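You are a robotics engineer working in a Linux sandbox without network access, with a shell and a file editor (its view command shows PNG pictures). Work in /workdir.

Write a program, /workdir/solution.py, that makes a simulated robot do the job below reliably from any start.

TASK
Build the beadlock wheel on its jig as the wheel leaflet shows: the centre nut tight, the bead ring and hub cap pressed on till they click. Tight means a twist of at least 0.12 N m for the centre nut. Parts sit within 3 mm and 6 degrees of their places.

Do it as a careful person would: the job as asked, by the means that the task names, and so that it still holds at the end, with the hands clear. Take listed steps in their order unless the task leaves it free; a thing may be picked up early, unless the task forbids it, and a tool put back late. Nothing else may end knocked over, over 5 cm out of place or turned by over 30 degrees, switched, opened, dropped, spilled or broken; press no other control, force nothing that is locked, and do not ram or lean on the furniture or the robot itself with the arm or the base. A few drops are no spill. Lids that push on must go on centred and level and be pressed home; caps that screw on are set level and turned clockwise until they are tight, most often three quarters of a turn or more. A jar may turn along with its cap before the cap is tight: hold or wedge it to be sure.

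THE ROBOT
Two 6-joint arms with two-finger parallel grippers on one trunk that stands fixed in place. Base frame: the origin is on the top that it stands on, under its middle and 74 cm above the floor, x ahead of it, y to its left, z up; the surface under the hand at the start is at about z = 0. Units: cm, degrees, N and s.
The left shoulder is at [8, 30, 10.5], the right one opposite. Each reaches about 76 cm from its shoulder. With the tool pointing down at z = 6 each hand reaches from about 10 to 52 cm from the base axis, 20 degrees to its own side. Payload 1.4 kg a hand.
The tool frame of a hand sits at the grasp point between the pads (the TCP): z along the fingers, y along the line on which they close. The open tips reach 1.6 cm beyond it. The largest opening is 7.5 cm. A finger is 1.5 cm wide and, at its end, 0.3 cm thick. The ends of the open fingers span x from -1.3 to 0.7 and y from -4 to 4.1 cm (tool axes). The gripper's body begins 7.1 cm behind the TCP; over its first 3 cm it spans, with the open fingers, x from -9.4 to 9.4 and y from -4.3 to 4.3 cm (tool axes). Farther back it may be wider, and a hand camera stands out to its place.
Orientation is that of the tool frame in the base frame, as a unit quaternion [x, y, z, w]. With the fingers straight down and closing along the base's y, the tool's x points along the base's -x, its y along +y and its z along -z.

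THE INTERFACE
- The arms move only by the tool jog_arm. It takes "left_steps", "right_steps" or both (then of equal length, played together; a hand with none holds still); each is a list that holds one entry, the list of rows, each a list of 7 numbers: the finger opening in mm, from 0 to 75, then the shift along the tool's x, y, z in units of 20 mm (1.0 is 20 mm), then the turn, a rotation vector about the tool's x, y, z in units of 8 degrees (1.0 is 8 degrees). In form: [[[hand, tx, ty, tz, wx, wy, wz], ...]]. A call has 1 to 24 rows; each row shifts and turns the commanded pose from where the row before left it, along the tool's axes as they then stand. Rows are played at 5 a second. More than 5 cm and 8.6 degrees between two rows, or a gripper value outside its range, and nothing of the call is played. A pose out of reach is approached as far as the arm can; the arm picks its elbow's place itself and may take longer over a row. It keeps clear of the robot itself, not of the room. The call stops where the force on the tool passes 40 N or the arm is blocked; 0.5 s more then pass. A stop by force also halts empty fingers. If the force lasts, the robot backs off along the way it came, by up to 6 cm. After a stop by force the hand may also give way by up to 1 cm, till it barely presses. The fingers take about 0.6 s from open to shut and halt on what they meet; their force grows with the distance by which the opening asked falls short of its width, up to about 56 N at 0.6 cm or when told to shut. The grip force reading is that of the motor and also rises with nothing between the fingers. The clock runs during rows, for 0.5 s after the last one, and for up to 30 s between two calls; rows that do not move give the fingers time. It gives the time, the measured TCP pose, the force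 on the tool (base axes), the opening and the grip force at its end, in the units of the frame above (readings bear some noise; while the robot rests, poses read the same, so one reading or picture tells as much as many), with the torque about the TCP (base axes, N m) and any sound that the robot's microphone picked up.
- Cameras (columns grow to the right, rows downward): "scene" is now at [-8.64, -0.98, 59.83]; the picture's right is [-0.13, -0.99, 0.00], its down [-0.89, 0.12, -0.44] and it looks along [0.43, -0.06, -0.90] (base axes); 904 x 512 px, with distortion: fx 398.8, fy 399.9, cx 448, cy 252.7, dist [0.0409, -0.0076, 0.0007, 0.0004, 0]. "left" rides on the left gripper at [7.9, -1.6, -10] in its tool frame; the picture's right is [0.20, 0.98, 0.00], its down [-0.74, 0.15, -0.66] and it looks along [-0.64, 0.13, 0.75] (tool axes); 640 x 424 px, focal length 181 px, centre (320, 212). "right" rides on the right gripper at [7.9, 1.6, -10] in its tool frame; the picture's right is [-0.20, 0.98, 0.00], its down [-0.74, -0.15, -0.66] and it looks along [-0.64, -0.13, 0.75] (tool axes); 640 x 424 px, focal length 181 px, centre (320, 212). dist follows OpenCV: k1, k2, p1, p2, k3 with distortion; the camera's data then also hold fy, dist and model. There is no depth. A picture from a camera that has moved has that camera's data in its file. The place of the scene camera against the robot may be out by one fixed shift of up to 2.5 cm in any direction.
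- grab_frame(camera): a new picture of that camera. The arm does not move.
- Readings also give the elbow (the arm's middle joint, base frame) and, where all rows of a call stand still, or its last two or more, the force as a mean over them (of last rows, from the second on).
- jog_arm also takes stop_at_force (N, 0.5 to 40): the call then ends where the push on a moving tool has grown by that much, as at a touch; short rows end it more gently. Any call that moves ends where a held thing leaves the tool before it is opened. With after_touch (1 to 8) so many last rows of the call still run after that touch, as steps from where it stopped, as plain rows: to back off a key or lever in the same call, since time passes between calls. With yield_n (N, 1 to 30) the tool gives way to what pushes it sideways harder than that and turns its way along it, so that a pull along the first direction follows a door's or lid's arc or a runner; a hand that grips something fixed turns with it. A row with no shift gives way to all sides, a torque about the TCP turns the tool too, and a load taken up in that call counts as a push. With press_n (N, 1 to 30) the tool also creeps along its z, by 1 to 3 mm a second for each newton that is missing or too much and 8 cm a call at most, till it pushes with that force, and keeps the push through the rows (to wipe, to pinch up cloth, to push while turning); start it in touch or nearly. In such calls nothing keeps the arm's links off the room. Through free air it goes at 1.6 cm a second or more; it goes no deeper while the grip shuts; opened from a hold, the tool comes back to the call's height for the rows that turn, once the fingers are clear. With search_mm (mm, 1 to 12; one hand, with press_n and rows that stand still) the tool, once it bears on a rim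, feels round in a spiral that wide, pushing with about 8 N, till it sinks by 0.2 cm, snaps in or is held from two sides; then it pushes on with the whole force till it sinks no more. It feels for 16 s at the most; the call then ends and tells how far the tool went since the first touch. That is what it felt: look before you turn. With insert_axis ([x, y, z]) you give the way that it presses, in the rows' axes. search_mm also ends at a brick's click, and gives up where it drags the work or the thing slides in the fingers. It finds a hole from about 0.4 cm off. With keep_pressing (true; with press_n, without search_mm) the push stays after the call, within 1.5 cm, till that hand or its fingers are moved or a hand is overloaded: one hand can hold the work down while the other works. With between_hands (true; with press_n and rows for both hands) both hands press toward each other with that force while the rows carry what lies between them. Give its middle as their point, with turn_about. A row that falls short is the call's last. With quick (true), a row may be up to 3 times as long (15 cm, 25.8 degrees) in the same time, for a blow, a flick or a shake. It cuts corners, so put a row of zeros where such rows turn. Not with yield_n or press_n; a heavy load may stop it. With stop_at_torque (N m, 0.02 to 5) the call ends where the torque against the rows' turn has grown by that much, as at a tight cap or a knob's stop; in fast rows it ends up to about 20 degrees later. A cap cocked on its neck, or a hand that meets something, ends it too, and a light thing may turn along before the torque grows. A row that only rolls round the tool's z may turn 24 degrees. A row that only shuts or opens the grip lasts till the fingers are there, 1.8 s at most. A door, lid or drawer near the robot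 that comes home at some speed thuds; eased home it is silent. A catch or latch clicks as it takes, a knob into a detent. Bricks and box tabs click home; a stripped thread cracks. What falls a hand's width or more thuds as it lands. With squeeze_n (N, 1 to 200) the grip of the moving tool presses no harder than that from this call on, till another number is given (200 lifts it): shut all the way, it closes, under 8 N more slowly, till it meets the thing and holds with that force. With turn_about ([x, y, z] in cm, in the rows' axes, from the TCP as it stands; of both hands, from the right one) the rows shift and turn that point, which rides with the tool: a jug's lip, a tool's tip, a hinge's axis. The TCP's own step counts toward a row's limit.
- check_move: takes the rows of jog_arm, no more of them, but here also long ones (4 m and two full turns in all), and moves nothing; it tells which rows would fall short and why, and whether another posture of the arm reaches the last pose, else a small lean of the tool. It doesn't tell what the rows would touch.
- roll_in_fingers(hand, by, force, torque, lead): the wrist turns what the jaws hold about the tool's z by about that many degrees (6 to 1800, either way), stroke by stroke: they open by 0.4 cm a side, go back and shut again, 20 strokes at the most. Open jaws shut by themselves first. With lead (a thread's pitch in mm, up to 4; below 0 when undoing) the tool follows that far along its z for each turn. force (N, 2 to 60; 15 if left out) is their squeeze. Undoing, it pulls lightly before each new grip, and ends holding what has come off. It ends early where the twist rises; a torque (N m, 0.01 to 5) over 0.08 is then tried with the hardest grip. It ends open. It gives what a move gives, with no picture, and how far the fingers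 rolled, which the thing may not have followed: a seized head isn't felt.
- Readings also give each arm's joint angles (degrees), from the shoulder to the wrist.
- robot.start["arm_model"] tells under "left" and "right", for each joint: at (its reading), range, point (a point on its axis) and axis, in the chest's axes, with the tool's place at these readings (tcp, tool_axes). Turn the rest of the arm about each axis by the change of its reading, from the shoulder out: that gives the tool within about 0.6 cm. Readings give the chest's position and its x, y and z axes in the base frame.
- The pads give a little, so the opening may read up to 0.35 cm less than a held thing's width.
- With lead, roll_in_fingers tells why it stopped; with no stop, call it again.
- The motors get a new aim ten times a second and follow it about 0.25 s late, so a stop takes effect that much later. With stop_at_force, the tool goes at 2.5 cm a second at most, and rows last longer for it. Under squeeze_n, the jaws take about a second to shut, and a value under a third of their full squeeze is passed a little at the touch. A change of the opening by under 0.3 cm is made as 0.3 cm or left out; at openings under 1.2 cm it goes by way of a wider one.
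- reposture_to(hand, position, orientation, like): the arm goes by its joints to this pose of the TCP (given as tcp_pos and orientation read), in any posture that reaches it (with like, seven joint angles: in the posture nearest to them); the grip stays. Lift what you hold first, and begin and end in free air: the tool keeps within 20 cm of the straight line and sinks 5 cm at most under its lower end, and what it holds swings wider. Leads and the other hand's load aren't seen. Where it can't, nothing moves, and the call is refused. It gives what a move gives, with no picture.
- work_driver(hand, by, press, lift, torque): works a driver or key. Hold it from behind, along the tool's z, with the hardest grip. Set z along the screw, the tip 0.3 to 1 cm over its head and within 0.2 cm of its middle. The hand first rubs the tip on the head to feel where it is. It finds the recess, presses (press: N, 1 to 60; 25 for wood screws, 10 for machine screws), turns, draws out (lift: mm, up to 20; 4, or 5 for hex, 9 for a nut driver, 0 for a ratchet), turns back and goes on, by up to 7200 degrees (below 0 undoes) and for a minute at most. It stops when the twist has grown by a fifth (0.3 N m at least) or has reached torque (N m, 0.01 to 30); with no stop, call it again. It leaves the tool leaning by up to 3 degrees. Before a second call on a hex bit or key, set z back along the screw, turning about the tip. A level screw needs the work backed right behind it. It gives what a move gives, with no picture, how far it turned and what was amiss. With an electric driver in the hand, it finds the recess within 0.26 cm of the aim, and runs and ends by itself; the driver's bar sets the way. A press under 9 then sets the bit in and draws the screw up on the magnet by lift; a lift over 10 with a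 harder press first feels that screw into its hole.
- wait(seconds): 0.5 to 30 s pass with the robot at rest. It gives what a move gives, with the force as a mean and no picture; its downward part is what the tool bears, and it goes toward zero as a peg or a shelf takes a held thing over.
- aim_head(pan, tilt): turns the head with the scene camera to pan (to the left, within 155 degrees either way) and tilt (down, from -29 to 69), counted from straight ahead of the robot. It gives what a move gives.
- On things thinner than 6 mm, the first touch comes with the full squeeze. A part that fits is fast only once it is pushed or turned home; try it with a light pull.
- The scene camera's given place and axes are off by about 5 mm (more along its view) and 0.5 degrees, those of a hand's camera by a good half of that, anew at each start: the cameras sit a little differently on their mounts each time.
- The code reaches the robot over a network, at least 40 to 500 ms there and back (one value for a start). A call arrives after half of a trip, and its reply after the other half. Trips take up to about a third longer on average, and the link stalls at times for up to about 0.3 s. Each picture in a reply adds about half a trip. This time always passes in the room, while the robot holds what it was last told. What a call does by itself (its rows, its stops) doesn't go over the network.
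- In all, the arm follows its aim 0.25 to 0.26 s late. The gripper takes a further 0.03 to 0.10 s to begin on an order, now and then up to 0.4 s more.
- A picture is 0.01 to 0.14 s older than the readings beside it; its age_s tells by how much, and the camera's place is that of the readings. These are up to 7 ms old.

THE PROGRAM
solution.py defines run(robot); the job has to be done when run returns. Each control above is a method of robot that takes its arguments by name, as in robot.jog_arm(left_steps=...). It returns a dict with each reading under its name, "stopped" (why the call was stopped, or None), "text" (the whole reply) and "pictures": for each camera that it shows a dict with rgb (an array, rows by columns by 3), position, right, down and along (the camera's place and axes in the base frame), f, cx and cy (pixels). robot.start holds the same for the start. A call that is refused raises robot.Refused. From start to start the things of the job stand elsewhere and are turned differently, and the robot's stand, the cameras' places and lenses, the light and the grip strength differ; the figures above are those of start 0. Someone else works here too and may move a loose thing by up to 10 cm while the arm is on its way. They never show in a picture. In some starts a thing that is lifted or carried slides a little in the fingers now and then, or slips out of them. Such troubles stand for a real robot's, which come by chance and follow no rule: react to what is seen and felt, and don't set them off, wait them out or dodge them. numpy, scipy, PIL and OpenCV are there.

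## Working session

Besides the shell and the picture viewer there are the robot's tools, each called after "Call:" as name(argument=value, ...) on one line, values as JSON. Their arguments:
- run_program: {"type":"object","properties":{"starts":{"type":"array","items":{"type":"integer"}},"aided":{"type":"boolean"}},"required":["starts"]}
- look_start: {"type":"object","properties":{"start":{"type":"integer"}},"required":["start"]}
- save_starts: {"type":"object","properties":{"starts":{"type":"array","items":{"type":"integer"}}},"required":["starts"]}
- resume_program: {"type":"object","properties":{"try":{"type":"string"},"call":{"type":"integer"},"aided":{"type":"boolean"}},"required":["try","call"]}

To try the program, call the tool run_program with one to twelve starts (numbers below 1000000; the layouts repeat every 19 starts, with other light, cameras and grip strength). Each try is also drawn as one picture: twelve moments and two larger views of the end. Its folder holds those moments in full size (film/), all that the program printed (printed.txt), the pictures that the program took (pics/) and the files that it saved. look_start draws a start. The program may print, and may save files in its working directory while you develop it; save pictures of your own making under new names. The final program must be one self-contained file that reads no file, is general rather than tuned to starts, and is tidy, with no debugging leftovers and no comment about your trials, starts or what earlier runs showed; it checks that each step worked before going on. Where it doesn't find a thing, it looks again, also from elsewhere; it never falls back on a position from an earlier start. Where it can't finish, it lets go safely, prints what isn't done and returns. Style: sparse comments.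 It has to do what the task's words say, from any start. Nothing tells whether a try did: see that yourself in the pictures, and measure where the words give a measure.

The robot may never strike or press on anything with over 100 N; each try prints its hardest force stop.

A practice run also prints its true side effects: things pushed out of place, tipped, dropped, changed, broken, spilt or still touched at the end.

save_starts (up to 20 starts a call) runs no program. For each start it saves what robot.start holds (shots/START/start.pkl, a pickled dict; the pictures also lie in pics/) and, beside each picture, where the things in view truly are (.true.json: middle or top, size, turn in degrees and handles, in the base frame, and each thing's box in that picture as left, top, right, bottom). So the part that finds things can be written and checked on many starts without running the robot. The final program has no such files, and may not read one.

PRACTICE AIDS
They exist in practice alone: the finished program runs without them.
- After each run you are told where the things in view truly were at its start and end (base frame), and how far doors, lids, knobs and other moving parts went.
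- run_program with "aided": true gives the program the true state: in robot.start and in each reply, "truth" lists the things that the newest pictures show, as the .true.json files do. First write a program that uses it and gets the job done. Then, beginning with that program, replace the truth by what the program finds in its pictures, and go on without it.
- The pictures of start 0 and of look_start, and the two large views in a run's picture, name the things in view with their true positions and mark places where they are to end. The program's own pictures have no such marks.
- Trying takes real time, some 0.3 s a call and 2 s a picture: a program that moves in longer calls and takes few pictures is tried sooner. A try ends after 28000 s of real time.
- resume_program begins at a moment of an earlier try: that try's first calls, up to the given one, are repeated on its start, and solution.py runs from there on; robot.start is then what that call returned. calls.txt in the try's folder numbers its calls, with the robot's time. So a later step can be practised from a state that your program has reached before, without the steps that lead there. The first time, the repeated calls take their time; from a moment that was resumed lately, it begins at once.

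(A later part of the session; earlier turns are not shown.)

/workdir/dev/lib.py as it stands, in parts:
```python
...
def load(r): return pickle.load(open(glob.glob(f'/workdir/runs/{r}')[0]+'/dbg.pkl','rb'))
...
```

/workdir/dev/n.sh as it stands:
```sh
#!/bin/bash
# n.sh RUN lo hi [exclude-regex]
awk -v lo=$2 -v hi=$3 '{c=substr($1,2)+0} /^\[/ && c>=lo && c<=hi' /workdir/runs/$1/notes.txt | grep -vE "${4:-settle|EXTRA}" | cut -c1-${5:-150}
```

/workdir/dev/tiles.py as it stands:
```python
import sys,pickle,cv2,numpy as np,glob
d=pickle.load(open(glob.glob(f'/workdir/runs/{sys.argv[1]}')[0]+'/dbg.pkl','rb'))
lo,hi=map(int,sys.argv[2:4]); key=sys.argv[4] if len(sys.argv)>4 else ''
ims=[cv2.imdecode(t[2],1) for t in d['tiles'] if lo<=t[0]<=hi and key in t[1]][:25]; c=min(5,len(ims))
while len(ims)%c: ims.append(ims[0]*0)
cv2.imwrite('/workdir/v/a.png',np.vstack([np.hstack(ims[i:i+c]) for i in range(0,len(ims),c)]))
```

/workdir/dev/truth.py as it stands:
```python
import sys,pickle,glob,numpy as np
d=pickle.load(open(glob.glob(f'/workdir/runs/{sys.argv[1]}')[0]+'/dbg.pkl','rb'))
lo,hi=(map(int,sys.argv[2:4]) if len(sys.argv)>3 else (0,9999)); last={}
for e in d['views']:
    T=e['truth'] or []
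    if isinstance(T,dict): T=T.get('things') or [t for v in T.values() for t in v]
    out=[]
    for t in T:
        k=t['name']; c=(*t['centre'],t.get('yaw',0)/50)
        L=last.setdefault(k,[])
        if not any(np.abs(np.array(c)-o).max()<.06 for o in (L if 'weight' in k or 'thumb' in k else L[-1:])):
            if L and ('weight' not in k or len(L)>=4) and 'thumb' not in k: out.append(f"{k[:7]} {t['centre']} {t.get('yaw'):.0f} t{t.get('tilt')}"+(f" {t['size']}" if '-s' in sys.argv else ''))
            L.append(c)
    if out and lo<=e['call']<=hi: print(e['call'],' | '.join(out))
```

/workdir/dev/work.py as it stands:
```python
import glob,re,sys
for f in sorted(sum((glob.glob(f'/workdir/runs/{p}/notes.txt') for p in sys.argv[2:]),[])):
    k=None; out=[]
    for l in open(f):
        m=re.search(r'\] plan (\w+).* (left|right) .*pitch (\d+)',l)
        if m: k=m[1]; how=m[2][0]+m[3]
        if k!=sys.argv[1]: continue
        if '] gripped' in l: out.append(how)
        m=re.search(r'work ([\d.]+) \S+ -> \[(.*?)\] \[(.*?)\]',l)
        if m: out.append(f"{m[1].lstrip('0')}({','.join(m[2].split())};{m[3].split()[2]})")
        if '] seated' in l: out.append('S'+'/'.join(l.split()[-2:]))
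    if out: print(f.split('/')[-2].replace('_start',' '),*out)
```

```bash
cd /workdir && cat src/d_parts.py
```

```text
# ---------------------------------------------------------------- the wheel's parts

SCREWS = lattice((-3.4, 3.4), (-4.4, 4.4), [0.88])
POCKETS = compass(4, 45) * 1.49
JIG = Shape((0, 0, 0, 2.5, 0.8, 2.2), *[(x, y, 0, 0.37, 0.8, z) for x, y, z in SCREWS])
JIG_PLATE = Shape((0, 0, 0, 5.2, 0, 0.8), *[(x, y, 0, 0.9, 0, z) for x, y, z in SCREWS])


@dataclass(eq=False)
class Kind:
    name: str
    colour: str
    shape: Shape
    rim: tuple = ()         # radius and height of its clearest circle
    seat: float = 0         # height of its foot on the jig
    sink: float = 0         # how much lower it goes when it is fastened
    entry: float = 0        # how far above its seat it meets the first close fit
    width: float = 0        # as the fingers read it
    tips: float = 0         # height of the fingertips over its foot
    offset: tuple = (0, 0)  # of the fingers from its axis, along the tool's x and y
    period: float = 0       # the turn after which it looks the same, unless it is round
    recline: float = 90     # its tilt when it is set down on its side
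    squeeze: float = 25
    count: int = 1

    @property
    def small(self):
        return self.shape.radius < 1.5

    def reversed(self, pose):
        return pose @ frame(self.shape.height * UP, 180 * AHEAD)

    def righted(self, pose):
        """The same pose, counted right way up if both ends of the part are alike."""
        return self.reversed(pose) if pose[2, 2] < 0 and self in (WEIGHT, INNER, TYRE) else pose


REAR = Kind("rear rim half", "grey",
            Shape((0, 0, 0, 3, 0, 0.25), (0, 0, 2.23, 2.37, 0.25, 1.7), (0, 0, 0, 0.38, 1.7, 6.6),
                  (0, 0, 0, 2.3, 0.2, 0.7), *[(x, y, 0.65, 0.8, 0.7, 1.7) for x, y, _ in POCKETS]),
            rim=(2.3, 1.7), seat=2.2, entry=0.45, width=4.74, tips=0.62, period=90)
WEIGHT = Kind("brass weight", "brass", Shape((0, 0, 0, 0.6, 0.05, 2.15)),
              rim=(0.58, 2.2), seat=2.9, entry=1.0, width=1.1, tips=1.2, count=4)
INNER = Kind("inner ring", "blue", Shape((0, 0, 2.45, 2.65, 0, 2.6)),
             rim=(2.55, 2.6), seat=2.5, entry=1.45, width=5.3, tips=1.0)
TYRE = Kind("tyre", "black", Shape((0, 0, 3, 6, 0, 4), (0, 0, 2.75, 3.1, 0.3, 3.7)),
            rim=(5.7, 4), seat=2.5, entry=2.6, width=3.4, tips=2.8, offset=(0.35, 4.3), squeeze=42)
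FRONT = Kind("front rim half", "black",
             Shape((0, 0, 2.2, 2.95, 1.4, 1.6), (0, 0, 2.2, 2.38, 0, 1.45), (0, 0, 0.47, 1, 0, 2)),
             rim=(2.95, 1.5), seat=5.1, entry=3.7, width=1.9, tips=1.1, period=60, recline=76)
BEAD = Kind("bead ring", "red", Shape((0, 0, 2.03, 2.85, 0.3, 0.8), (0, 0, 2.03, 2.17, 0, 0.35)),
            rim=(2.8, 0.85), seat=6.74, sink=0.12, entry=0.3, width=5.7, tips=0.3, recline=64)
NUT = Kind("centre nut", "brass", Shape((0, 0, 0.43, 1, 0.3, 1), (0, 0, 0.4, 0.58, 0, 0.97)),
           rim=(0.98, 1), seat=7.8, sink=0.7, entry=1.0, width=2.0, tips=0.25)
CAP = Kind("hub cap", "red", Shape((0, 0, 0, 0.75, 0, 1.1)),
           rim=(0.73, 1.1), seat=8.25, entry=0.55, width=1.4, tips=0.25)
KINDS = REAR, WEIGHT, INNER, TYRE, FRONT, BEAD, NUT, CAP
THUMB_NUT = Kind("gearbox's thumb nut", "red", Shape((0, 0, 0.25, 0.9, 0, 1.2)))


@dataclass(eq=False)
class Thing:
    shape: Shape
    pose: np.ndarray

    @property
    def place(self):
        return self.pose[:3, 3]

    @property
    def middle(self):
        return apply(self.pose, self.shape.height / 2 * UP)

    @property
    def skin(self):
        return apply(self.pose, self.shape.skin)

    def distance(self, points):
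        return self.shape.distance(apply(inverse(self.pose), points))

    def hides(self, eye, points, shrink=0.02):
        back = inverse(self.pose)
        return self.shape.hides(apply(back, eye), apply(back, points), shrink)


class Part(Thing):
    def __init__(self, kind, pose):
        super().__init__(kind.shape, pose)
        self.kind, self.tried = kind, []
        self.lost = self.tumbled = False

    @property
    def toppled(self):
        return tilt_of(self.pose) > 55 and self.kind is not TYRE

    @property
    def perched(self):
        """A small part on top of the wheel hardly stands out."""
        return self.kind.small and self.middle[2] > 7.2

    @property
    def waist(self):
        """The centre of its widest circle, across which it is taken when it has toppled."""
        return apply(self.pose, self.shape.tubes[0, 4:].mean() * UP)

    @property
    def width(self):
        return 2 * self.shape.radius if self.toppled and not self.kind.small else self.kind.width

    def lose(self, why):
        self.lost = True
        return Failure(f"the {self.kind.name} {why}")


def turned_about_middle(kind, pose, turn):
    middle = frame(kind.shape.height / 2 * UP)
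    return nudged(pose @ middle, turn=turn) @ inverse(middle)


def laid_flat(kind, pose):
    """The nearest pose in which the part rests on the table."""
    lean = min(tilt_of(pose) - (0, kind.recline, 180), key=abs)
    pose = turned_about_middle(kind, pose, lean * unit(np.cross(pose[:3, 2], UP)))
    return kind.righted(nudged(pose, -min(Part(kind, pose).skin[:, 2].min(), pose[2, 3]) * UP))


# ---------------------------------------------------------------- finding the parts

def colour_overlap(view, kind, pose):
    """From 0 to 1: how well the patch of the part's colour matches its silhouette."""
    middle = apply(pose, kind.shape.height / 2 * UP)
    reach = 1.2 * np.hypot(kind.shape.radius, kind.shape.height / 2)
    across = np.linalg.svd([middle - view.eye])[2][::-1]
    points = middle + grid(reach, reach / 12) @ across
    mask = view.sample(view.project(points), view.colours[kind.colour])
    telling = view.shows(points) & (mask >= 0)
    inside, coloured = Part(kind, pose).hides(view.eye, 2 * points[telling] - view.eye), mask[telling] > 0.5
    either = inside if kind.colour in ("grey", "black") else inside | coloured
    return (inside & coloured).sum() / max(either.sum(), 60)


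def likeness(view, kind, pose, by_colour=1.0):
    return view.support(kind.shape, pose) * (1 - by_colour + by_colour * colour_overlap(view, kind, pose))


def match(view, kind, pose, reach, turns=(0,)):
    """The pose near the given one, at its level, where the part best fits the picture."""
    step = max(view.pixel_size(pose[:3, 3]), reach / 14)
    found = [view.search(kind.shape, pose @ frame(turn=turn * UP), grid(reach, step), 0.03) for turn in turns]
    pose = max(found, key=lambda pair: pair[1])[0]
    return view.search(kind.shape, pose, grid(step, step / 3))[0]


def refit(view, kind, expected, offsets, spread):
    """The part's pose and its likeness, if it is as expected or has moved by one of the offsets."""
    moved, _ = view.search(kind.shape, expected, offsets, 0.06)
    poses = [fit([view], kind.shape, start, spread)[0] for start in (expected, moved)]
    if not kind.small:
        poses.append(fit([view], kind.shape, moved, [0.3, 0.3, 0.3, 5, 5, 5], widest=9)[0])
    scores = [likeness(view, kind, pose, 1 if rank else 0.65) - 0.025 * rank for rank, pose in enumerate(poses)]
    best = np.argmax(scores) if max(scores) > 1.35 * scores[0] else 0
    return poses[best], scores[best]


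def any_turn(kind):
    return np.arange(0, 90, 10) if kind is REAR else (0,)


def circle_places(view, kind, middle, level):
    """Places where the picture has a circle of the part's size and colour."""
    step = 0.16
    radius, z = kind.rim
    xs, ys = np.arange(-4, middle[0] + 28, step), middle[1] + np.arange(-46, 40, step)
    points = np.stack(np.meshgrid(xs, ys, level + z, indexing="ij"), axis=-1)[:, :, 0]
    pixels = view.project(points)
    inside = ((pixels > 2) & (pixels < view.size - 3)).all(-1)
    shade = view.sample(pixels, np.sqrt(view.image.min(2) + 10))
    slope = cv2.Sobel(shade, -1, 0, 1) + 1j * cv2.Sobel(shade, -1, 1, 0)
    edges = inside * slope ** 2 / (np.abs(slope) ** 2 + 4)
    ticks = np.arange(-int(radius / step) - 2, int(radius / step) + 3) * step
    spokes = ticks[:, None] + 1j * ticks
    ring = np.exp(-((np.abs(spokes) - radius) / step) ** 2).astype(np.float32)
    kernel = ring * np.exp(2j * np.angle(spokes)) / ring.sum()
    response = cv2.filter2D(edges.real, -1, kernel.real) + cv2.filter2D(edges.imag, -1, kernel.imag)
    band = ((np.abs(spokes) < radius) & (np.abs(spokes) > radius - 0.5)).astype(np.float32)
    coloured = inside * view.sample(pixels, view.colours[kind.colour])
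    response = (response + 0.1) * cv2.filter2D(coloured, -1, band / band.sum())
    peaks = (response == cv2.dilate(response, np.ones((11, 11)))) & (response > 0.06)
    return points[peaks][np.argsort(-response[peaks])[:4]] - z * UP


def blob_places(view, kind, middle, level):
    """Places where the picture has a patch of about the part's size and colour."""
    _, _, stats, centres = cv2.connectedComponentsWithStats((view.colours[kind.colour] > 0).astype(np.uint8))
    places = view.on_level(centres[1:], level + kind.shape.height / 2) * (1, 1, 0) + level * UP
    least, most = (0.6, 9) if kind.small else (6, 32)
    return [place for place, area in zip(places, stats[1:, cv2.CC_STAT_AREA])
            if area > 12 and least < area * view.pixel_size(place) ** 2 < most and norm(place - middle) < 60]


def likely_places(view, kind, middle, level=0):
    finders = [blob_places] if kind.small else [circle_places] + [blob_places] * (kind in (INNER, FRONT))
    return [place for find in finders for place in find(view, kind, middle, level)]


def is_thumb_nut(view, pose):
    """The gearbox's thumb nuts look much like the hub cap."""
    nut = match(view, THUMB_NUT, frame(Part(CAP, pose).middle * (1, 1, 0)), 0.8)
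    return likeness(view, THUMB_NUT, nut) > likeness(view, CAP, pose)


def is_lookalike(views, kind, pose):
    """The tyre's open mouth looks much like the front half, except that the inner ring shows in it."""
    if kind is FRONT:
        return np.mean([colour_overlap(view, replace(FRONT, colour=INNER.colour), pose) for view in views]) > 0.045
    return kind is CAP and np.mean([is_thumb_nut(view, pose) for view in views]) > 0.4


def sightings(view, kind, middle):
    """Upright poses in which the picture may show the part, each with its likeness."""
    found = []
    for place in likely_places(view, kind, middle):
        pose = match(view, kind, frame(place), 0.5, any_turn(kind))
        score = likeness(view, kind, pose)
        if score > 0.12 and not (kind is CAP and is_thumb_nut(view, pose)):
            found.append((pose, score))
    return found


def tally(views, kind, middle):
    """The poses on which several pictures agree, each with its support."""
    groups = []
    for view in views:
        for pose, score in sightings(view, kind, middle):
            weight = score ** 2 / view.pixel_size(pose[:3, 3])
            group = next((group for group in groups if norm(group[0][0][:3, 3] - pose[:3, 3]) < 1), None)
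            if group is None:
                groups.append([(pose, score, weight, view)])
            elif group[-1][3] is not view:
                group.append((pose, score, weight, view))
    agreed = []
    for group in groups:
        poses, scores, weights, _ = zip(*group)
        if len(group) > 1:
            place = np.average([pose[:3, 3] for pose in poses], axis=0, weights=weights)
            support = np.mean(sorted(scores)[-3:]) * len(group) / (len(group) + 1)
            agreed.append((frame(place, poses[np.argmax(weights)][:3, :3]), support))
    return agreed


def spaced(poses, gap):
    kept = []
    for pose in poses:
        if all(norm(pose[:3, 3] - other[:3, 3]) > gap for other in kept):
            kept.append(pose)
    return kept


def locate(views, kind, guesses):
    """The poses near these guesses, at any tilt, in which the pictures show the part, each with its likeness."""
    def promise(pose):
        return sum(colour_overlap(view, kind, pose) * (0.1 + view.search(kind.shape, pose, grid(0.6, 0.12))[1])
                   for view in views)

    def mean_likeness(pose):
        return np.mean(sorted(likeness(view, kind, pose) for view in views)[-3:])

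    def tipped(start, turns):
        for tip in (0 * UP, *turns):
            pose = turned_about_middle(kind, start, tip)
            pose = nudged(pose, max(-Part(kind, pose).skin[:, 2].min(), 0) * kind.small * UP)
            pose, _ = fit(views, kind.shape, pose, [0.6, 0.6, 0.6, 12, 12, 12], widest=5 if kind.small else 12)
            pose = max((pose @ frame(turn=turn * UP) for turn in any_turn(kind)), key=mean_likeness)
            flat, _ = fit(views, kind.shape, laid_flat(kind, pose), [0.2, 0.2, 0, 0, 0, 8], widest=2)
            yield kind.righted(pose), 0.85 * mean_likeness(pose)
            yield flat, mean_likeness(flat)

    sideways = compass(12)[:12 if kind is NUT else 6 * kind.small]
    tips = [*compass(6) * 25, *sideways * 90] + [180 * AHEAD] * (kind is FRONT)
    found = []
    for guess in spaced(sorted(spaced(guesses, 0.4), key=promise, reverse=True), 1.4)[:4]:
        found += tipped(guess, tips)
    for phase in (30, 0) if found and not kind.small else ():
        best, score = max(found, key=lambda entry: entry[1])
        if score < 0.25:
            found += tipped(best, compass(6, phase) * 20)
    return found


def spoke_turn(view, pose):
    """The front half's pose, turned so that its x axis runs between two spokes."""
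    spokes = compass(72)
    points = apply(pose, (spokes * np.linspace(1.2, 2.1, 7)[:, None, None] + 0.9 * UP).reshape(-1, 3))
    seen = view.behind([Thing(FRONT.shape, pose)]).shows(points)
    shade = np.log(view.sample(view.project(points)).mean(1) + 10)
    wave = np.tile(np.exp(6j * np.radians(heading(spokes.T))), 7)
    phase = np.angle(((shade - np.average(shade, weights=seen + 1e-9)) * seen) @ wave, deg=True)
    return pose @ frame(turn=phase / 6 * UP)


def pinpoint(view, kind, pose, reach):
    """The part's exact pose on the table from a close picture, and its likeness."""
    pose = match(view, kind, pose, reach, any_turn(kind))
    pose, _ = fit([view], kind.shape, pose, [0.15, 0.15, 0, 0, 0, 5 * (kind is REAR)])
    return spoke_turn(view, pose) if kind is FRONT else pose, likeness(view, kind, pose, 0.65)


def shows_top(view, kind, pose):
    """Whether the end that faces the camera, the top in this pose, truly is the top."""
    def shades(radius):
        return np.log(view.sample(view.project(apply(pose, compass(96) * radius + kind.rim[1] * UP))) + 10)

    if kind is BEAD:
        twelve_bolts = abs(np.fft.fft(shades(2.45) @ (-1, 1, 0))[12]) / 48
        return twelve_bolts > 0.07
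    if kind is CAP:
        hole = (shades(0.58) - shades(0.28))[:, 0].mean()
        return hole < 0.3
    return pinpoint(view, kind, pose, 0.3)[1] > pinpoint(view, kind, kind.reversed(pose), 0.3)[1] + 0.035


def right_way_round(views, kind, pose):
    """The pose or its reverse, for the parts whose two ends have much the same outline."""
    votes = 0
    for view, (vote, end) in itertools.product(views, ((1, pose), (-1, kind.reversed(pose)))):
        in_sight = view.shows(apply(end, compass(24) * kind.rim[0] + kind.rim[1] * UP)).mean() > 0.7
        if kind in (BEAD, NUT, CAP) and in_sight and unit(view.eye - end[:3, 3]) @ end[:3, 2] > 0.5:
            votes += vote if shows_top(view, kind, end) else -vote
    return pose if votes >= 0 else kind.reversed(pose)
```

View /workdir/v/a.png

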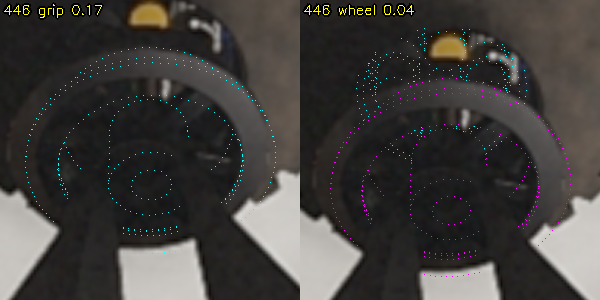

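```bash
cd /workdir/dev && ./n.sh 048_start63 420 490 'settle|EXTRA|check' 130 | sed -E 's/ +/ /g'; python3 truth.py 048_start63 420 450 | cut -c1-200; python3 work.py front '03[6-9]*' '04*' | grep '\.17' | cut -c1-330
```

```text
[421] track front rim half [0.02 0.23 0. ] [ 0. 0. -9.27] 0.22 0.22 17
[421] plan front rim half right True 0.79 pitch 8.00 [ 39. 50. 55. 70. 89. -13.]
[423] RESYNC [ 0. 0.21 -1.23 0.66 -0.11 -0.27] [-0.3 0.1 0.3]
[426] gripped 1.89 21.80 [-0.22 -0.27 0.14]
[427] grip [ 0.3 0.6 -0. ] [-0. -0. -0.] 0.14 1.89
[430] grip [-0.2 0.5 -0.1] [ 0. -0. 0.] 0.13 1.89
[430] wheel [-0.24 0.26 -0.04] -1.03 0.09
[433] work 0 4.13 -> [ 0.4 -0.6 35.1] [0.9 0.4 5.6] 1.89
[434] work 0.17 3.51 -> [-0.2 -0.3 34.8] [ 0. -0.4 3.1] 1.89
[435] work 0.34 3.48 -> [-0.8 -0.3 34.9] [ 0.1 -1.8 2.6] 1.89
[436] work 0.51 3.49 -> [-1.1 -0.7 34.8] [-0.5 -1.4 3.5] 1.89
[438] grip [0.3 0.4 0.2] [ 0. -0. -0.] 0.16 1.89
[438] wheel [0.19 0.66 0.08] -1.03 0.10
[441] work 0 4.31 -> [ 1.1 -0. 35.1] [0.3 0. 3.1] 1.89
[442] work 0.17 3.51 -> [ 0.5 0.1 34.8] [ 0.6 -0.7 3.1] 1.89
[443] work 0.34 3.48 -> [ 0.2 0.4 34.8] [-0.2 0. 3.9] 1.89
[444] work 0.51 3.48 -> [-0.5 0.7 34.9] [ 0.3 -1.4 3.2] 1.89
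[446] grip [0.1 0.2 0.1] [-0. -0. -0.] 0.17 1.89
[446] wheel [-0.09 0.1 -0.05] -1.03 0.04
[446] TROUBLE the wheel is not as it was left
[450] put down [ 10.49 -10.65 0. ] 0.18 8.00 [-0.2 -1.04 0.06] [ 0.2 -1.1 3. ]
[455] ===== again
[461] plan front rim half right True 2.24 pitch 8.00 [ 71. -11. 137. 53. 97. 57.]
[463] track front rim half [-0.23 -0.27 0. ] [ -0. 0. -18.31] 0.20 0.20 17
[465] plan front rim half right True 1.50 pitch 8.00 [ 71. -12. 137. 53. 97. 56.]
[469] gripped 1.89 25.00 [-0.17 1.02 0.35]
[470] grip [ 0. 0.6 -0. ] [ 0. -0. -0.] 0.15 1.89
[473] grip [ 4. -0.1 -1.3] [ 0. 0. -0.] 0.17 1.81
[473] wheel [-0.67 0.27 0.04] -1.03 0.18
[477] grip [-0. -0.1 -0. ] [-0. -0. 0.] 0.20 1.81
[477] wheel [-0.4 0.61 -0.03] -1.03 0.20
[479] work 0 4.12 -> [-0.1 0.6 28.8] [ 0. -0.1 0.2] 1.81
[480] work 0 2.88 -> [ 0.2 0.8 15.8] [0.5 0.5 0. ] 1.81
[481] work 0 1.58 -> [0.4 0.8 3.5] [-0.6 0.2 0.8] 1.81
[482] work 0 0.35 -> [0.8 0.6 0.7] [-0.1 0.8 4.4] 1.78
[488] seated front rim half [-0.5 0.6 0.4] [0.2 1.5 0. ] 0.15 0.15
[488] ===== fit the bead ring
[488] plan bead ring right True 0.88 pitch 0.00 [ 26. 25. 100. 59. 91. 2.]
[490] track bead ring [0.02 0.16 0. ] [0. 0. 0.] 0.49 0.49 16
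[490] plan bead ring right True 0.38 pitch 0.00 [26. 25. 99. 59. 91. 2.]
427 front r [41.1, -1.6, 1.0] -4 t0
430 front r [23.9, -1.6, 10.4] 0 t0
438 crawler [24.2, -1.1, 4.5] 58 t0 | front r [23.9, -1.8, 9.6] 0 t0
446 front r [24.0, -1.8, 9.6] 0 t0
037 26 l16 (-0.9,-0.4,28.7;0.) (0.3,0.,16.2;0.) (0.2,0.3,4.5;0.3) (0.3,-0.2,0.5;3.4) S0.17/0.17
039 47 r8 r8 (-0.4,-0.,28.6;0.5) (0.5,-0.1,16.2;-1.) (-0.1,0.8,7.2;0.6) .17(0.1,0.7,1.9;-0.6) (-0.2,0.8,-0.2;1.6) S0.10/0.10
042 42 r24 (0.1,0.,38.6;5.2) .17(1.2,3.6,38.7;1.9) .34(1.9,4.1,38.8;2.6) .51(0.3,2.8,38.9;2.4) (0.3,1.,30.;-0.1) (-0.2,1.2,22.5;2.3) .17(-0.2,1.4,19.;-0.6) (-0.,1.,10.5;0.9) .17(-0.1,1.5,8.3;1.6) .34(0.4,2.5,7.3;3.1) .51(-0.6,2.4,7.1;3.5) S0.18/0.18
045 55 l0 (-0.5,-0.3,28.3;0.) (0.4,-1.,16.7;-0.5) (0.1,-0.5,3.6;0.) (0.2,-0.7,-0.4;2.8) S0.17/0.17
045 60 l0 (0.2,-0.2,27.5;-0.3) (0.2,1.,13.6;-0.7) (0.5,0.2,0.3;0.5) (0.5,-0.2,-0.3;3.4) S0.17/0.17
048 63 r8 (0.4,-0.6,35.1;5.6) .17(-0.2,-0.3,34.8;3.1) .34(-0.8,-0.3,34.9;2.6) .51(-1.1,-0.7,34.8;3.5) (1.1,-0.,35.1;3.1) .17(0.5,0.1,34.8;3.1) .34(0.2,0.4,34.8;3.9) .51(-0.5,0.7,34.9;3.2) r8 (-0.1,0.6,28.8;0.2) (0.2,0.8,15.8;0.) (0.4,0.8,3.5;0.8) (0.8,0.6,0.7;4.4) S0.15/0.15
048 64 l16 (0.1,-0.4,37.5;6.6) .17(0.4,-0.5,37.6;2.9) .34(-0.1,-0.6,37.8;3.8) .51(0.8,-2.1,37.9;2.2) (-0.8,0.7,30.6;0.8) (-0.7,0.7,18.9;-0.4) (-1.,0.4,7.8;-0.4) (-1.,0.1,3.3;5.7) S0.15/0.15
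```

```bash
cd /workdir/dev && ./n.sh 048_start63 423 441 'EXTRA|check|work' 130 | sed -E 's/ +/ /g'; cat truth.py; cat debug.py; python3 tiles.py 048_start63 421 478
```

```text
[423] RESYNC [ 0. 0.21 -1.23 0.66 -0.11 -0.27] [-0.3 0.1 0.3]
[424] settle [ 0.02 -0.18 -0.34] [-0.1 -0.16 -0.07]
[426] gripped 1.89 21.80 [-0.22 -0.27 0.14]
[427] grip [ 0.3 0.6 -0. ] [-0. -0. -0.] 0.14 1.89
[430] grip [-0.2 0.5 -0.1] [ 0. -0. 0.] 0.13 1.89
[430] wheel [-0.24 0.26 -0.04] -1.03 0.09
[430] settle [-1.26 -0.04 1.4 ] [-0.3 0.35 -0.06]
[431] settle [ 0.82 0.46 -0.6 ] [ 0.02 -0.09 -0.02]
[432] settle [ 0.07 0.09 -0.7 ] [-0.02 0.11 -0. ]
[438] grip [0.3 0.4 0.2] [ 0. -0. -0.] 0.16 1.89
[438] wheel [0.19 0.66 0.08] -1.03 0.10
[438] settle [-1.07 -0.31 -6.46] [-0.37 0.25 -0.09]
[439] settle [-0.56 -0.27 -1.21] [-0.05 -0.1 0.14]
[440] settle [-0.15 -0.27 1.09] [-0.09 0.18 0.2 ]
import sys,pickle,glob,numpy as np
d=pickle.load(open(glob.glob(f'/workdir/runs/{sys.argv[1]}')[0]+'/dbg.pkl','rb'))
lo,hi=(map(int,sys.argv[2:4]) if len(sys.argv)>3 else (0,9999)); last={}
for e in d['views']:
    T=e['truth'] or []
    if isinstance(T,dict): T=T.get('things') or [t for v in T.values() for t in v]
    out=[]
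    for t in T:
        k=t['name']; c=(*t['centre'],t.get('yaw',0)/50)
        L=last.setdefault(k,[])
        if not any(np.abs(np.array(c)-o).max()<.06 for o in (L if 'weight' in k or 'thumb' in k else L[-1:])):
            if L and ('weight' not in k or len(L)>=4) and 'thumb' not in k: out.append(f"{k[:7]} {t['centre']} {t.get('yaw'):.0f} t{t.get('tilt')}"+(f" {t['size']}" if '-s' in sys.argv else ''))
            L.append(c)
    if out and lo<=e['call']<=hi: print(e['call'],' | '.join(out))


import pickle, time, traceback
np.set_printoptions(precision=2, suppress=True, linewidth=200)
DBG = dict(notes=[], tiles=[], views=[], trace=[], calls=0, states={})
def note(*a):
    DBG['notes'].append(f"[{DBG['calls']}] " + ' '.join(f'{x:.2f}' if isinstance(x, (float, np.floating)) else str(x) for x in a))
def overlay(view, items, size=500, box=None, pad=8, gamma=.6):
    pix = [view.edges(s, p, gap=2)[1] for s, p in items]
    if box is None:
        a = np.vstack(pix[:2] + [view.project(items[0][1][None, :3, 3])]); c = (a.min(0) + a.max(0)) / 2; h = max((a.max(0) - a.min(0)).max() / 2 + pad, 28)
    else: c, h = np.array(box[:2]), box[2]
    k = size / 2 / h; M = np.array([[k, 0, size / 2 - k * c[0]], [0, k, size / 2 - k * c[1]]])
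    im = cv2.warpAffine(view.image, M, (size, size), flags=cv2.INTER_CUBIC); im = (255 * (np.clip(im, 0, 255) / 255) ** gamma).astype('u1')[..., ::-1].copy()
    for px, col in zip(pix, [(255, 255, 0), (255, 0, 255), (0, 255, 0), (0, 0, 255)] * 9):
        for u in px: cv2.circle(im, tuple(np.round((u - c) * k + size / 2).astype(int).tolist()), int(size > 330), col, -1)
    return im
def label(im, t):
    cv2.putText(im, t, (3, 14), 0, 0.45, (0, 0, 0), 3); cv2.putText(im, t, (3, 14), 0, 0.45, (0, 255, 255), 1); return im
def sheet(ims, cols, out):
    ims = list(ims)
    while len(ims) % cols: ims.append(ims[0] * 0)
    cv2.imwrite(out, np.vstack([np.hstack(ims[i:i + cols]) for i in range(0, len(ims), cols)]))
def tile(view, items, text):
    DBG['tiles'].append((DBG['calls'], text, cv2.imencode('.png', label(overlay(view, items, 300), f"{DBG['calls']} {text}"))[1]))
def keep(arm, view):
    view.call = DBG['calls']
    DBG['views'].append(dict(call=DBG['calls'], pic=DBG['pic'], pose=view.pose, side=arm and arm.side, tool=arm and arm.pose, gap=arm and arm.gap, grip=arm and arm.grip, truth=DBG.get('truth')))
    return view
def trace(arm, rows, options):
    DBG['trace'].append((DBG['calls'], arm.side, rows, arm.aim, arm.joints, 0, arm.force, arm.torque, arm.pose, arm.gap))
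def checkpoint(job, name):
    note('=====', name)
    import io
    class P(pickle.Pickler):
        def persistent_id(s, o):
            if isinstance(o, Spy): return 'robot'
            if isinstance(o, type) and o.__name__ in ('Job', 'Arm', 'Room', 'Thing', 'Shape', 'Kinematics', 'Bench', 'Handling', 'Fastening', 'Wheel', 'Part'): return o.__name__
            if isinstance(o, Kind): return 'K' + str(KINDS.index(o))
    f = io.BytesIO(); P(f).dump(job); DBG['states'][DBG['calls']] = f.getvalue()
def restore(robot, blob):
    import io
    class U(pickle.Unpickler):
        def persistent_load(s, i): return robot if i == 'robot' else globals()[i] if i in globals() else KINDS[int(i[1:])]
    job = U(io.BytesIO(blob)).load()
    for t in job.room.things:
        if getattr(t, 'kind', None): t.shape = t.kind.shape; t.__dict__.setdefault('tumbled', False)
    job.bench.__dict__.setdefault('strangers', [job.bench.jig.place + (13, y, 0) for y in (33, 38)])
    return job
class Spy:
    def __init__(s, robot): s.robot, s.start, s.Refused = robot, robot.start, robot.Refused
    def __getattr__(s, name):
        def call(**k):
            DBG['calls'] += 1
            r = getattr(s.robot, name)(**k)
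            if r.get('pictures'):
                p = dict(list(r['pictures'].values())[0]); p['rgb'] = cv2.imencode('.png', np.ascontiguousarray(p['rgb']))[1]; DBG['pic'] = p; DBG['truth'] = r.get('truth')
            extra = {a: b for a, b in r.items() if a not in s.start and a not in ('truth',) and 'mean' not in a and 'joints allow' not in a and a != 'taken'}
            if extra and name != 'check_move': note('EXTRA', name, extra)
            return r
        return call
_run = run
def run(robot):
    t = time.process_time()
    if 'RESUME' in globals():
        DBG['calls'] = RESUME_AT; Job.__init__ = lambda s, r: s.__dict__.update(restore(r, RESUME).__dict__)
    try: _run(Spy(robot))
    except Exception: print(traceback.format_exc()[-900:]); note(traceback.format_exc())
    print('calls', DBG['calls'], 'pics', len(DBG['views']), 'cpu', round(time.process_time() - t))
    open('notes.txt', 'w').write('\n'.join(DBG['notes']) + '\n')
    pickle.dump(DBG, open('dbg.pkl', 'wb'))
```

View /workdir/v/a.png

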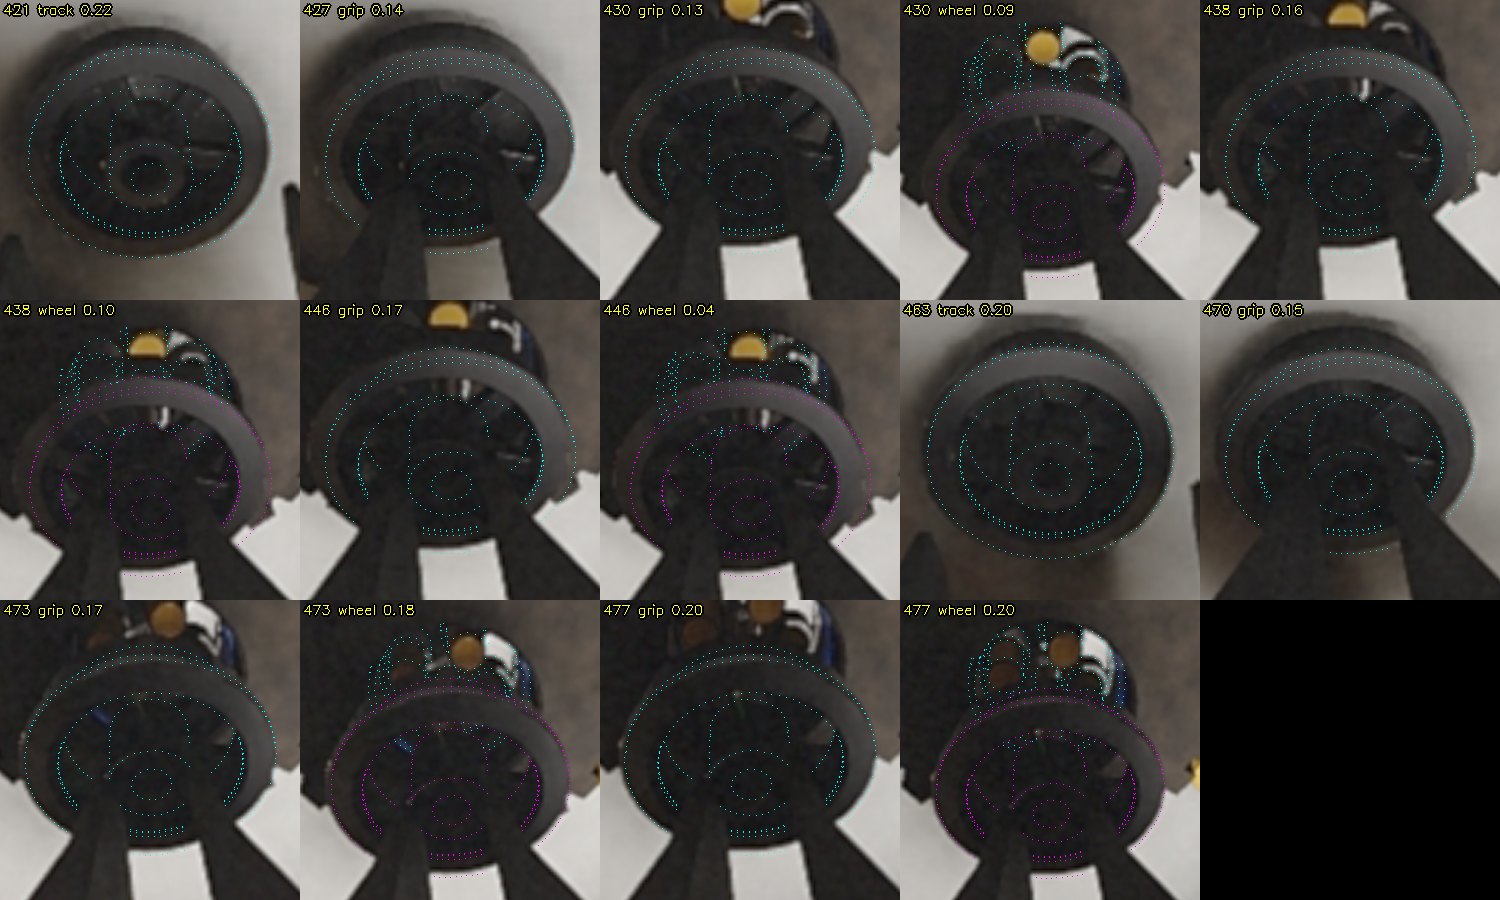

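```bash
cd /workdir/dev && cat > t.py <<'E'
import pickle,sys,numpy as np
np.set_printoptions(precision=2,suppress=True)
d=pickle.load(open('/workdir/runs/048_start63/dbg.pkl','rb'))
for e in d['views']:
    if 400<e['call']<492 and e['truth']:
        T=e['truth']
        if isinstance(T,dict): T=T.get('things') or [t for v in T.values() for t in v]
        s=' '.join(f"{t['name'][:6]}{t['centre']}y{t.get('yaw'):.0f}t{t.get('tilt')}" for t in T if t['name'][:4] in('fron','rear','craw') )
        g=e.get('got')
        print(e['call'],None if g is None else g[:3,3],s)
E
python3 t.py; cat lib.py | head -40
```

```text
401 [35.75 13.62  0.  ] rear r[24.2, -1.1, 5.5]y0t0 crawle[35.9, 12.6, 2.0]y91t0 front [41.4, -1.5, 1.0]y3t0
404 [24.5  -0.52  5.39] rear r[24.2, -1.1, 5.5]y0t0 crawle[24.3, -1.2, 7.4]y60t0 front [41.4, -1.5, 1.0]y3t0
417 None rear r[24.2, -1.1, 5.5]y0t0 crawle[24.2, -1.2, 4.5]y58t0 front [41.4, -1.5, 1.0]y3t0
421 None rear r[24.2, -1.1, 5.5]y0t0 crawle[24.2, -1.2, 4.5]y58t0 front [41.4, -1.5, 1.0]y3t0
427 [41.62 -0.21 -0.  ] rear r[24.2, -1.1, 5.5]y0t0 crawle[24.2, -1.2, 4.5]y58t0 front [41.1, -1.6, 1.0]y-4t0
430 [24.34 -0.54  9.44] rear r[24.2, -1.1, 5.5]y0t0 crawle[24.2, -1.2, 4.5]y58t0 front [23.9, -1.6, 10.4]y0t0
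438 [24.3  -0.72  8.63] rear r[24.2, -1.1, 5.5]y0t0 crawle[24.2, -1.1, 4.5]y58t0 front [23.9, -1.8, 9.6]y0t0
446 [24.28 -0.67  8.59] rear r[24.2, -1.1, 5.5]y0t0 crawle[24.2, -1.1, 4.5]y58t0 front [24.0, -1.8, 9.6]y0t0
463 None rear r[24.2, -1.1, 5.5]y0t0 crawle[24.2, -1.1, 4.5]y58t0 front [9.5, -11.3, 1.0]y-42t0
470 [ 10.21 -10.76   0.  ] rear r[24.2, -1.1, 5.5]y0t0 crawle[24.2, -1.1, 4.5]y58t0 front [9.2, -11.2, 1.0]y-43t0
473 [24.4  -0.99  9.35] rear r[24.2, -1.1, 5.5]y0t0 crawle[24.2, -1.1, 4.5]y58t0 front [24.2, -1.7, 10.3]y25t3
477 [24.5  -0.54  9.36] rear r[24.2, -1.1, 5.5]y0t0 crawle[24.2, -1.1, 4.5]y58t0 front [24.3, -1.2, 10.3]y25t3
488 None rear r[24.2, -1.1, 5.5]y0t0 crawle[24.2, -1.2, 4.5]y58t0 front [24.2, -1.1, 6.1]y27t0
490 None rear r[24.2, -1.1, 5.5]y0t0 crawle[24.2, -1.2, 4.5]y58t0 front [24.2, -1.1, 6.1]y27t0
import glob,pickle,sys
import numpy as np
def run(r): pass
for _f in sorted(glob.glob('/workdir/src/*.py'))+['/workdir/dev/debug.py']: exec(compile(open(_f).read(),_f,'exec'))
def load(r): return pickle.load(open(glob.glob(f'/workdir/runs/{r}')[0]+'/dbg.pkl','rb'))
def view_of(e):
    p=dict(e['pic']); p['rgb']=cv2.imdecode(p['rgb'],1)
    v=View(p,e['pose'],[(hand_solid(e['gap']),e['tool'])] if e['side'] else []); v.call=e['call']; return v
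def things(e):
    T=e['truth'] or []
    return (T.get('things') or [t for v in T.values() for t in v]) if isinstance(T,dict) else T
def job_at(d,call=None):
    return restore(None,d['states'][max(c for c in d['states'] if call is None or c<=call)])
def offset(d):
    "vision frame minus truth"
    tr=next(t['centre'] for e in d['views'] for t in things(e) if t['name']=='scrap tray')
    return job_at(d).bench.jig.place-(tr[0]-.95,tr[1]-34,0)
```

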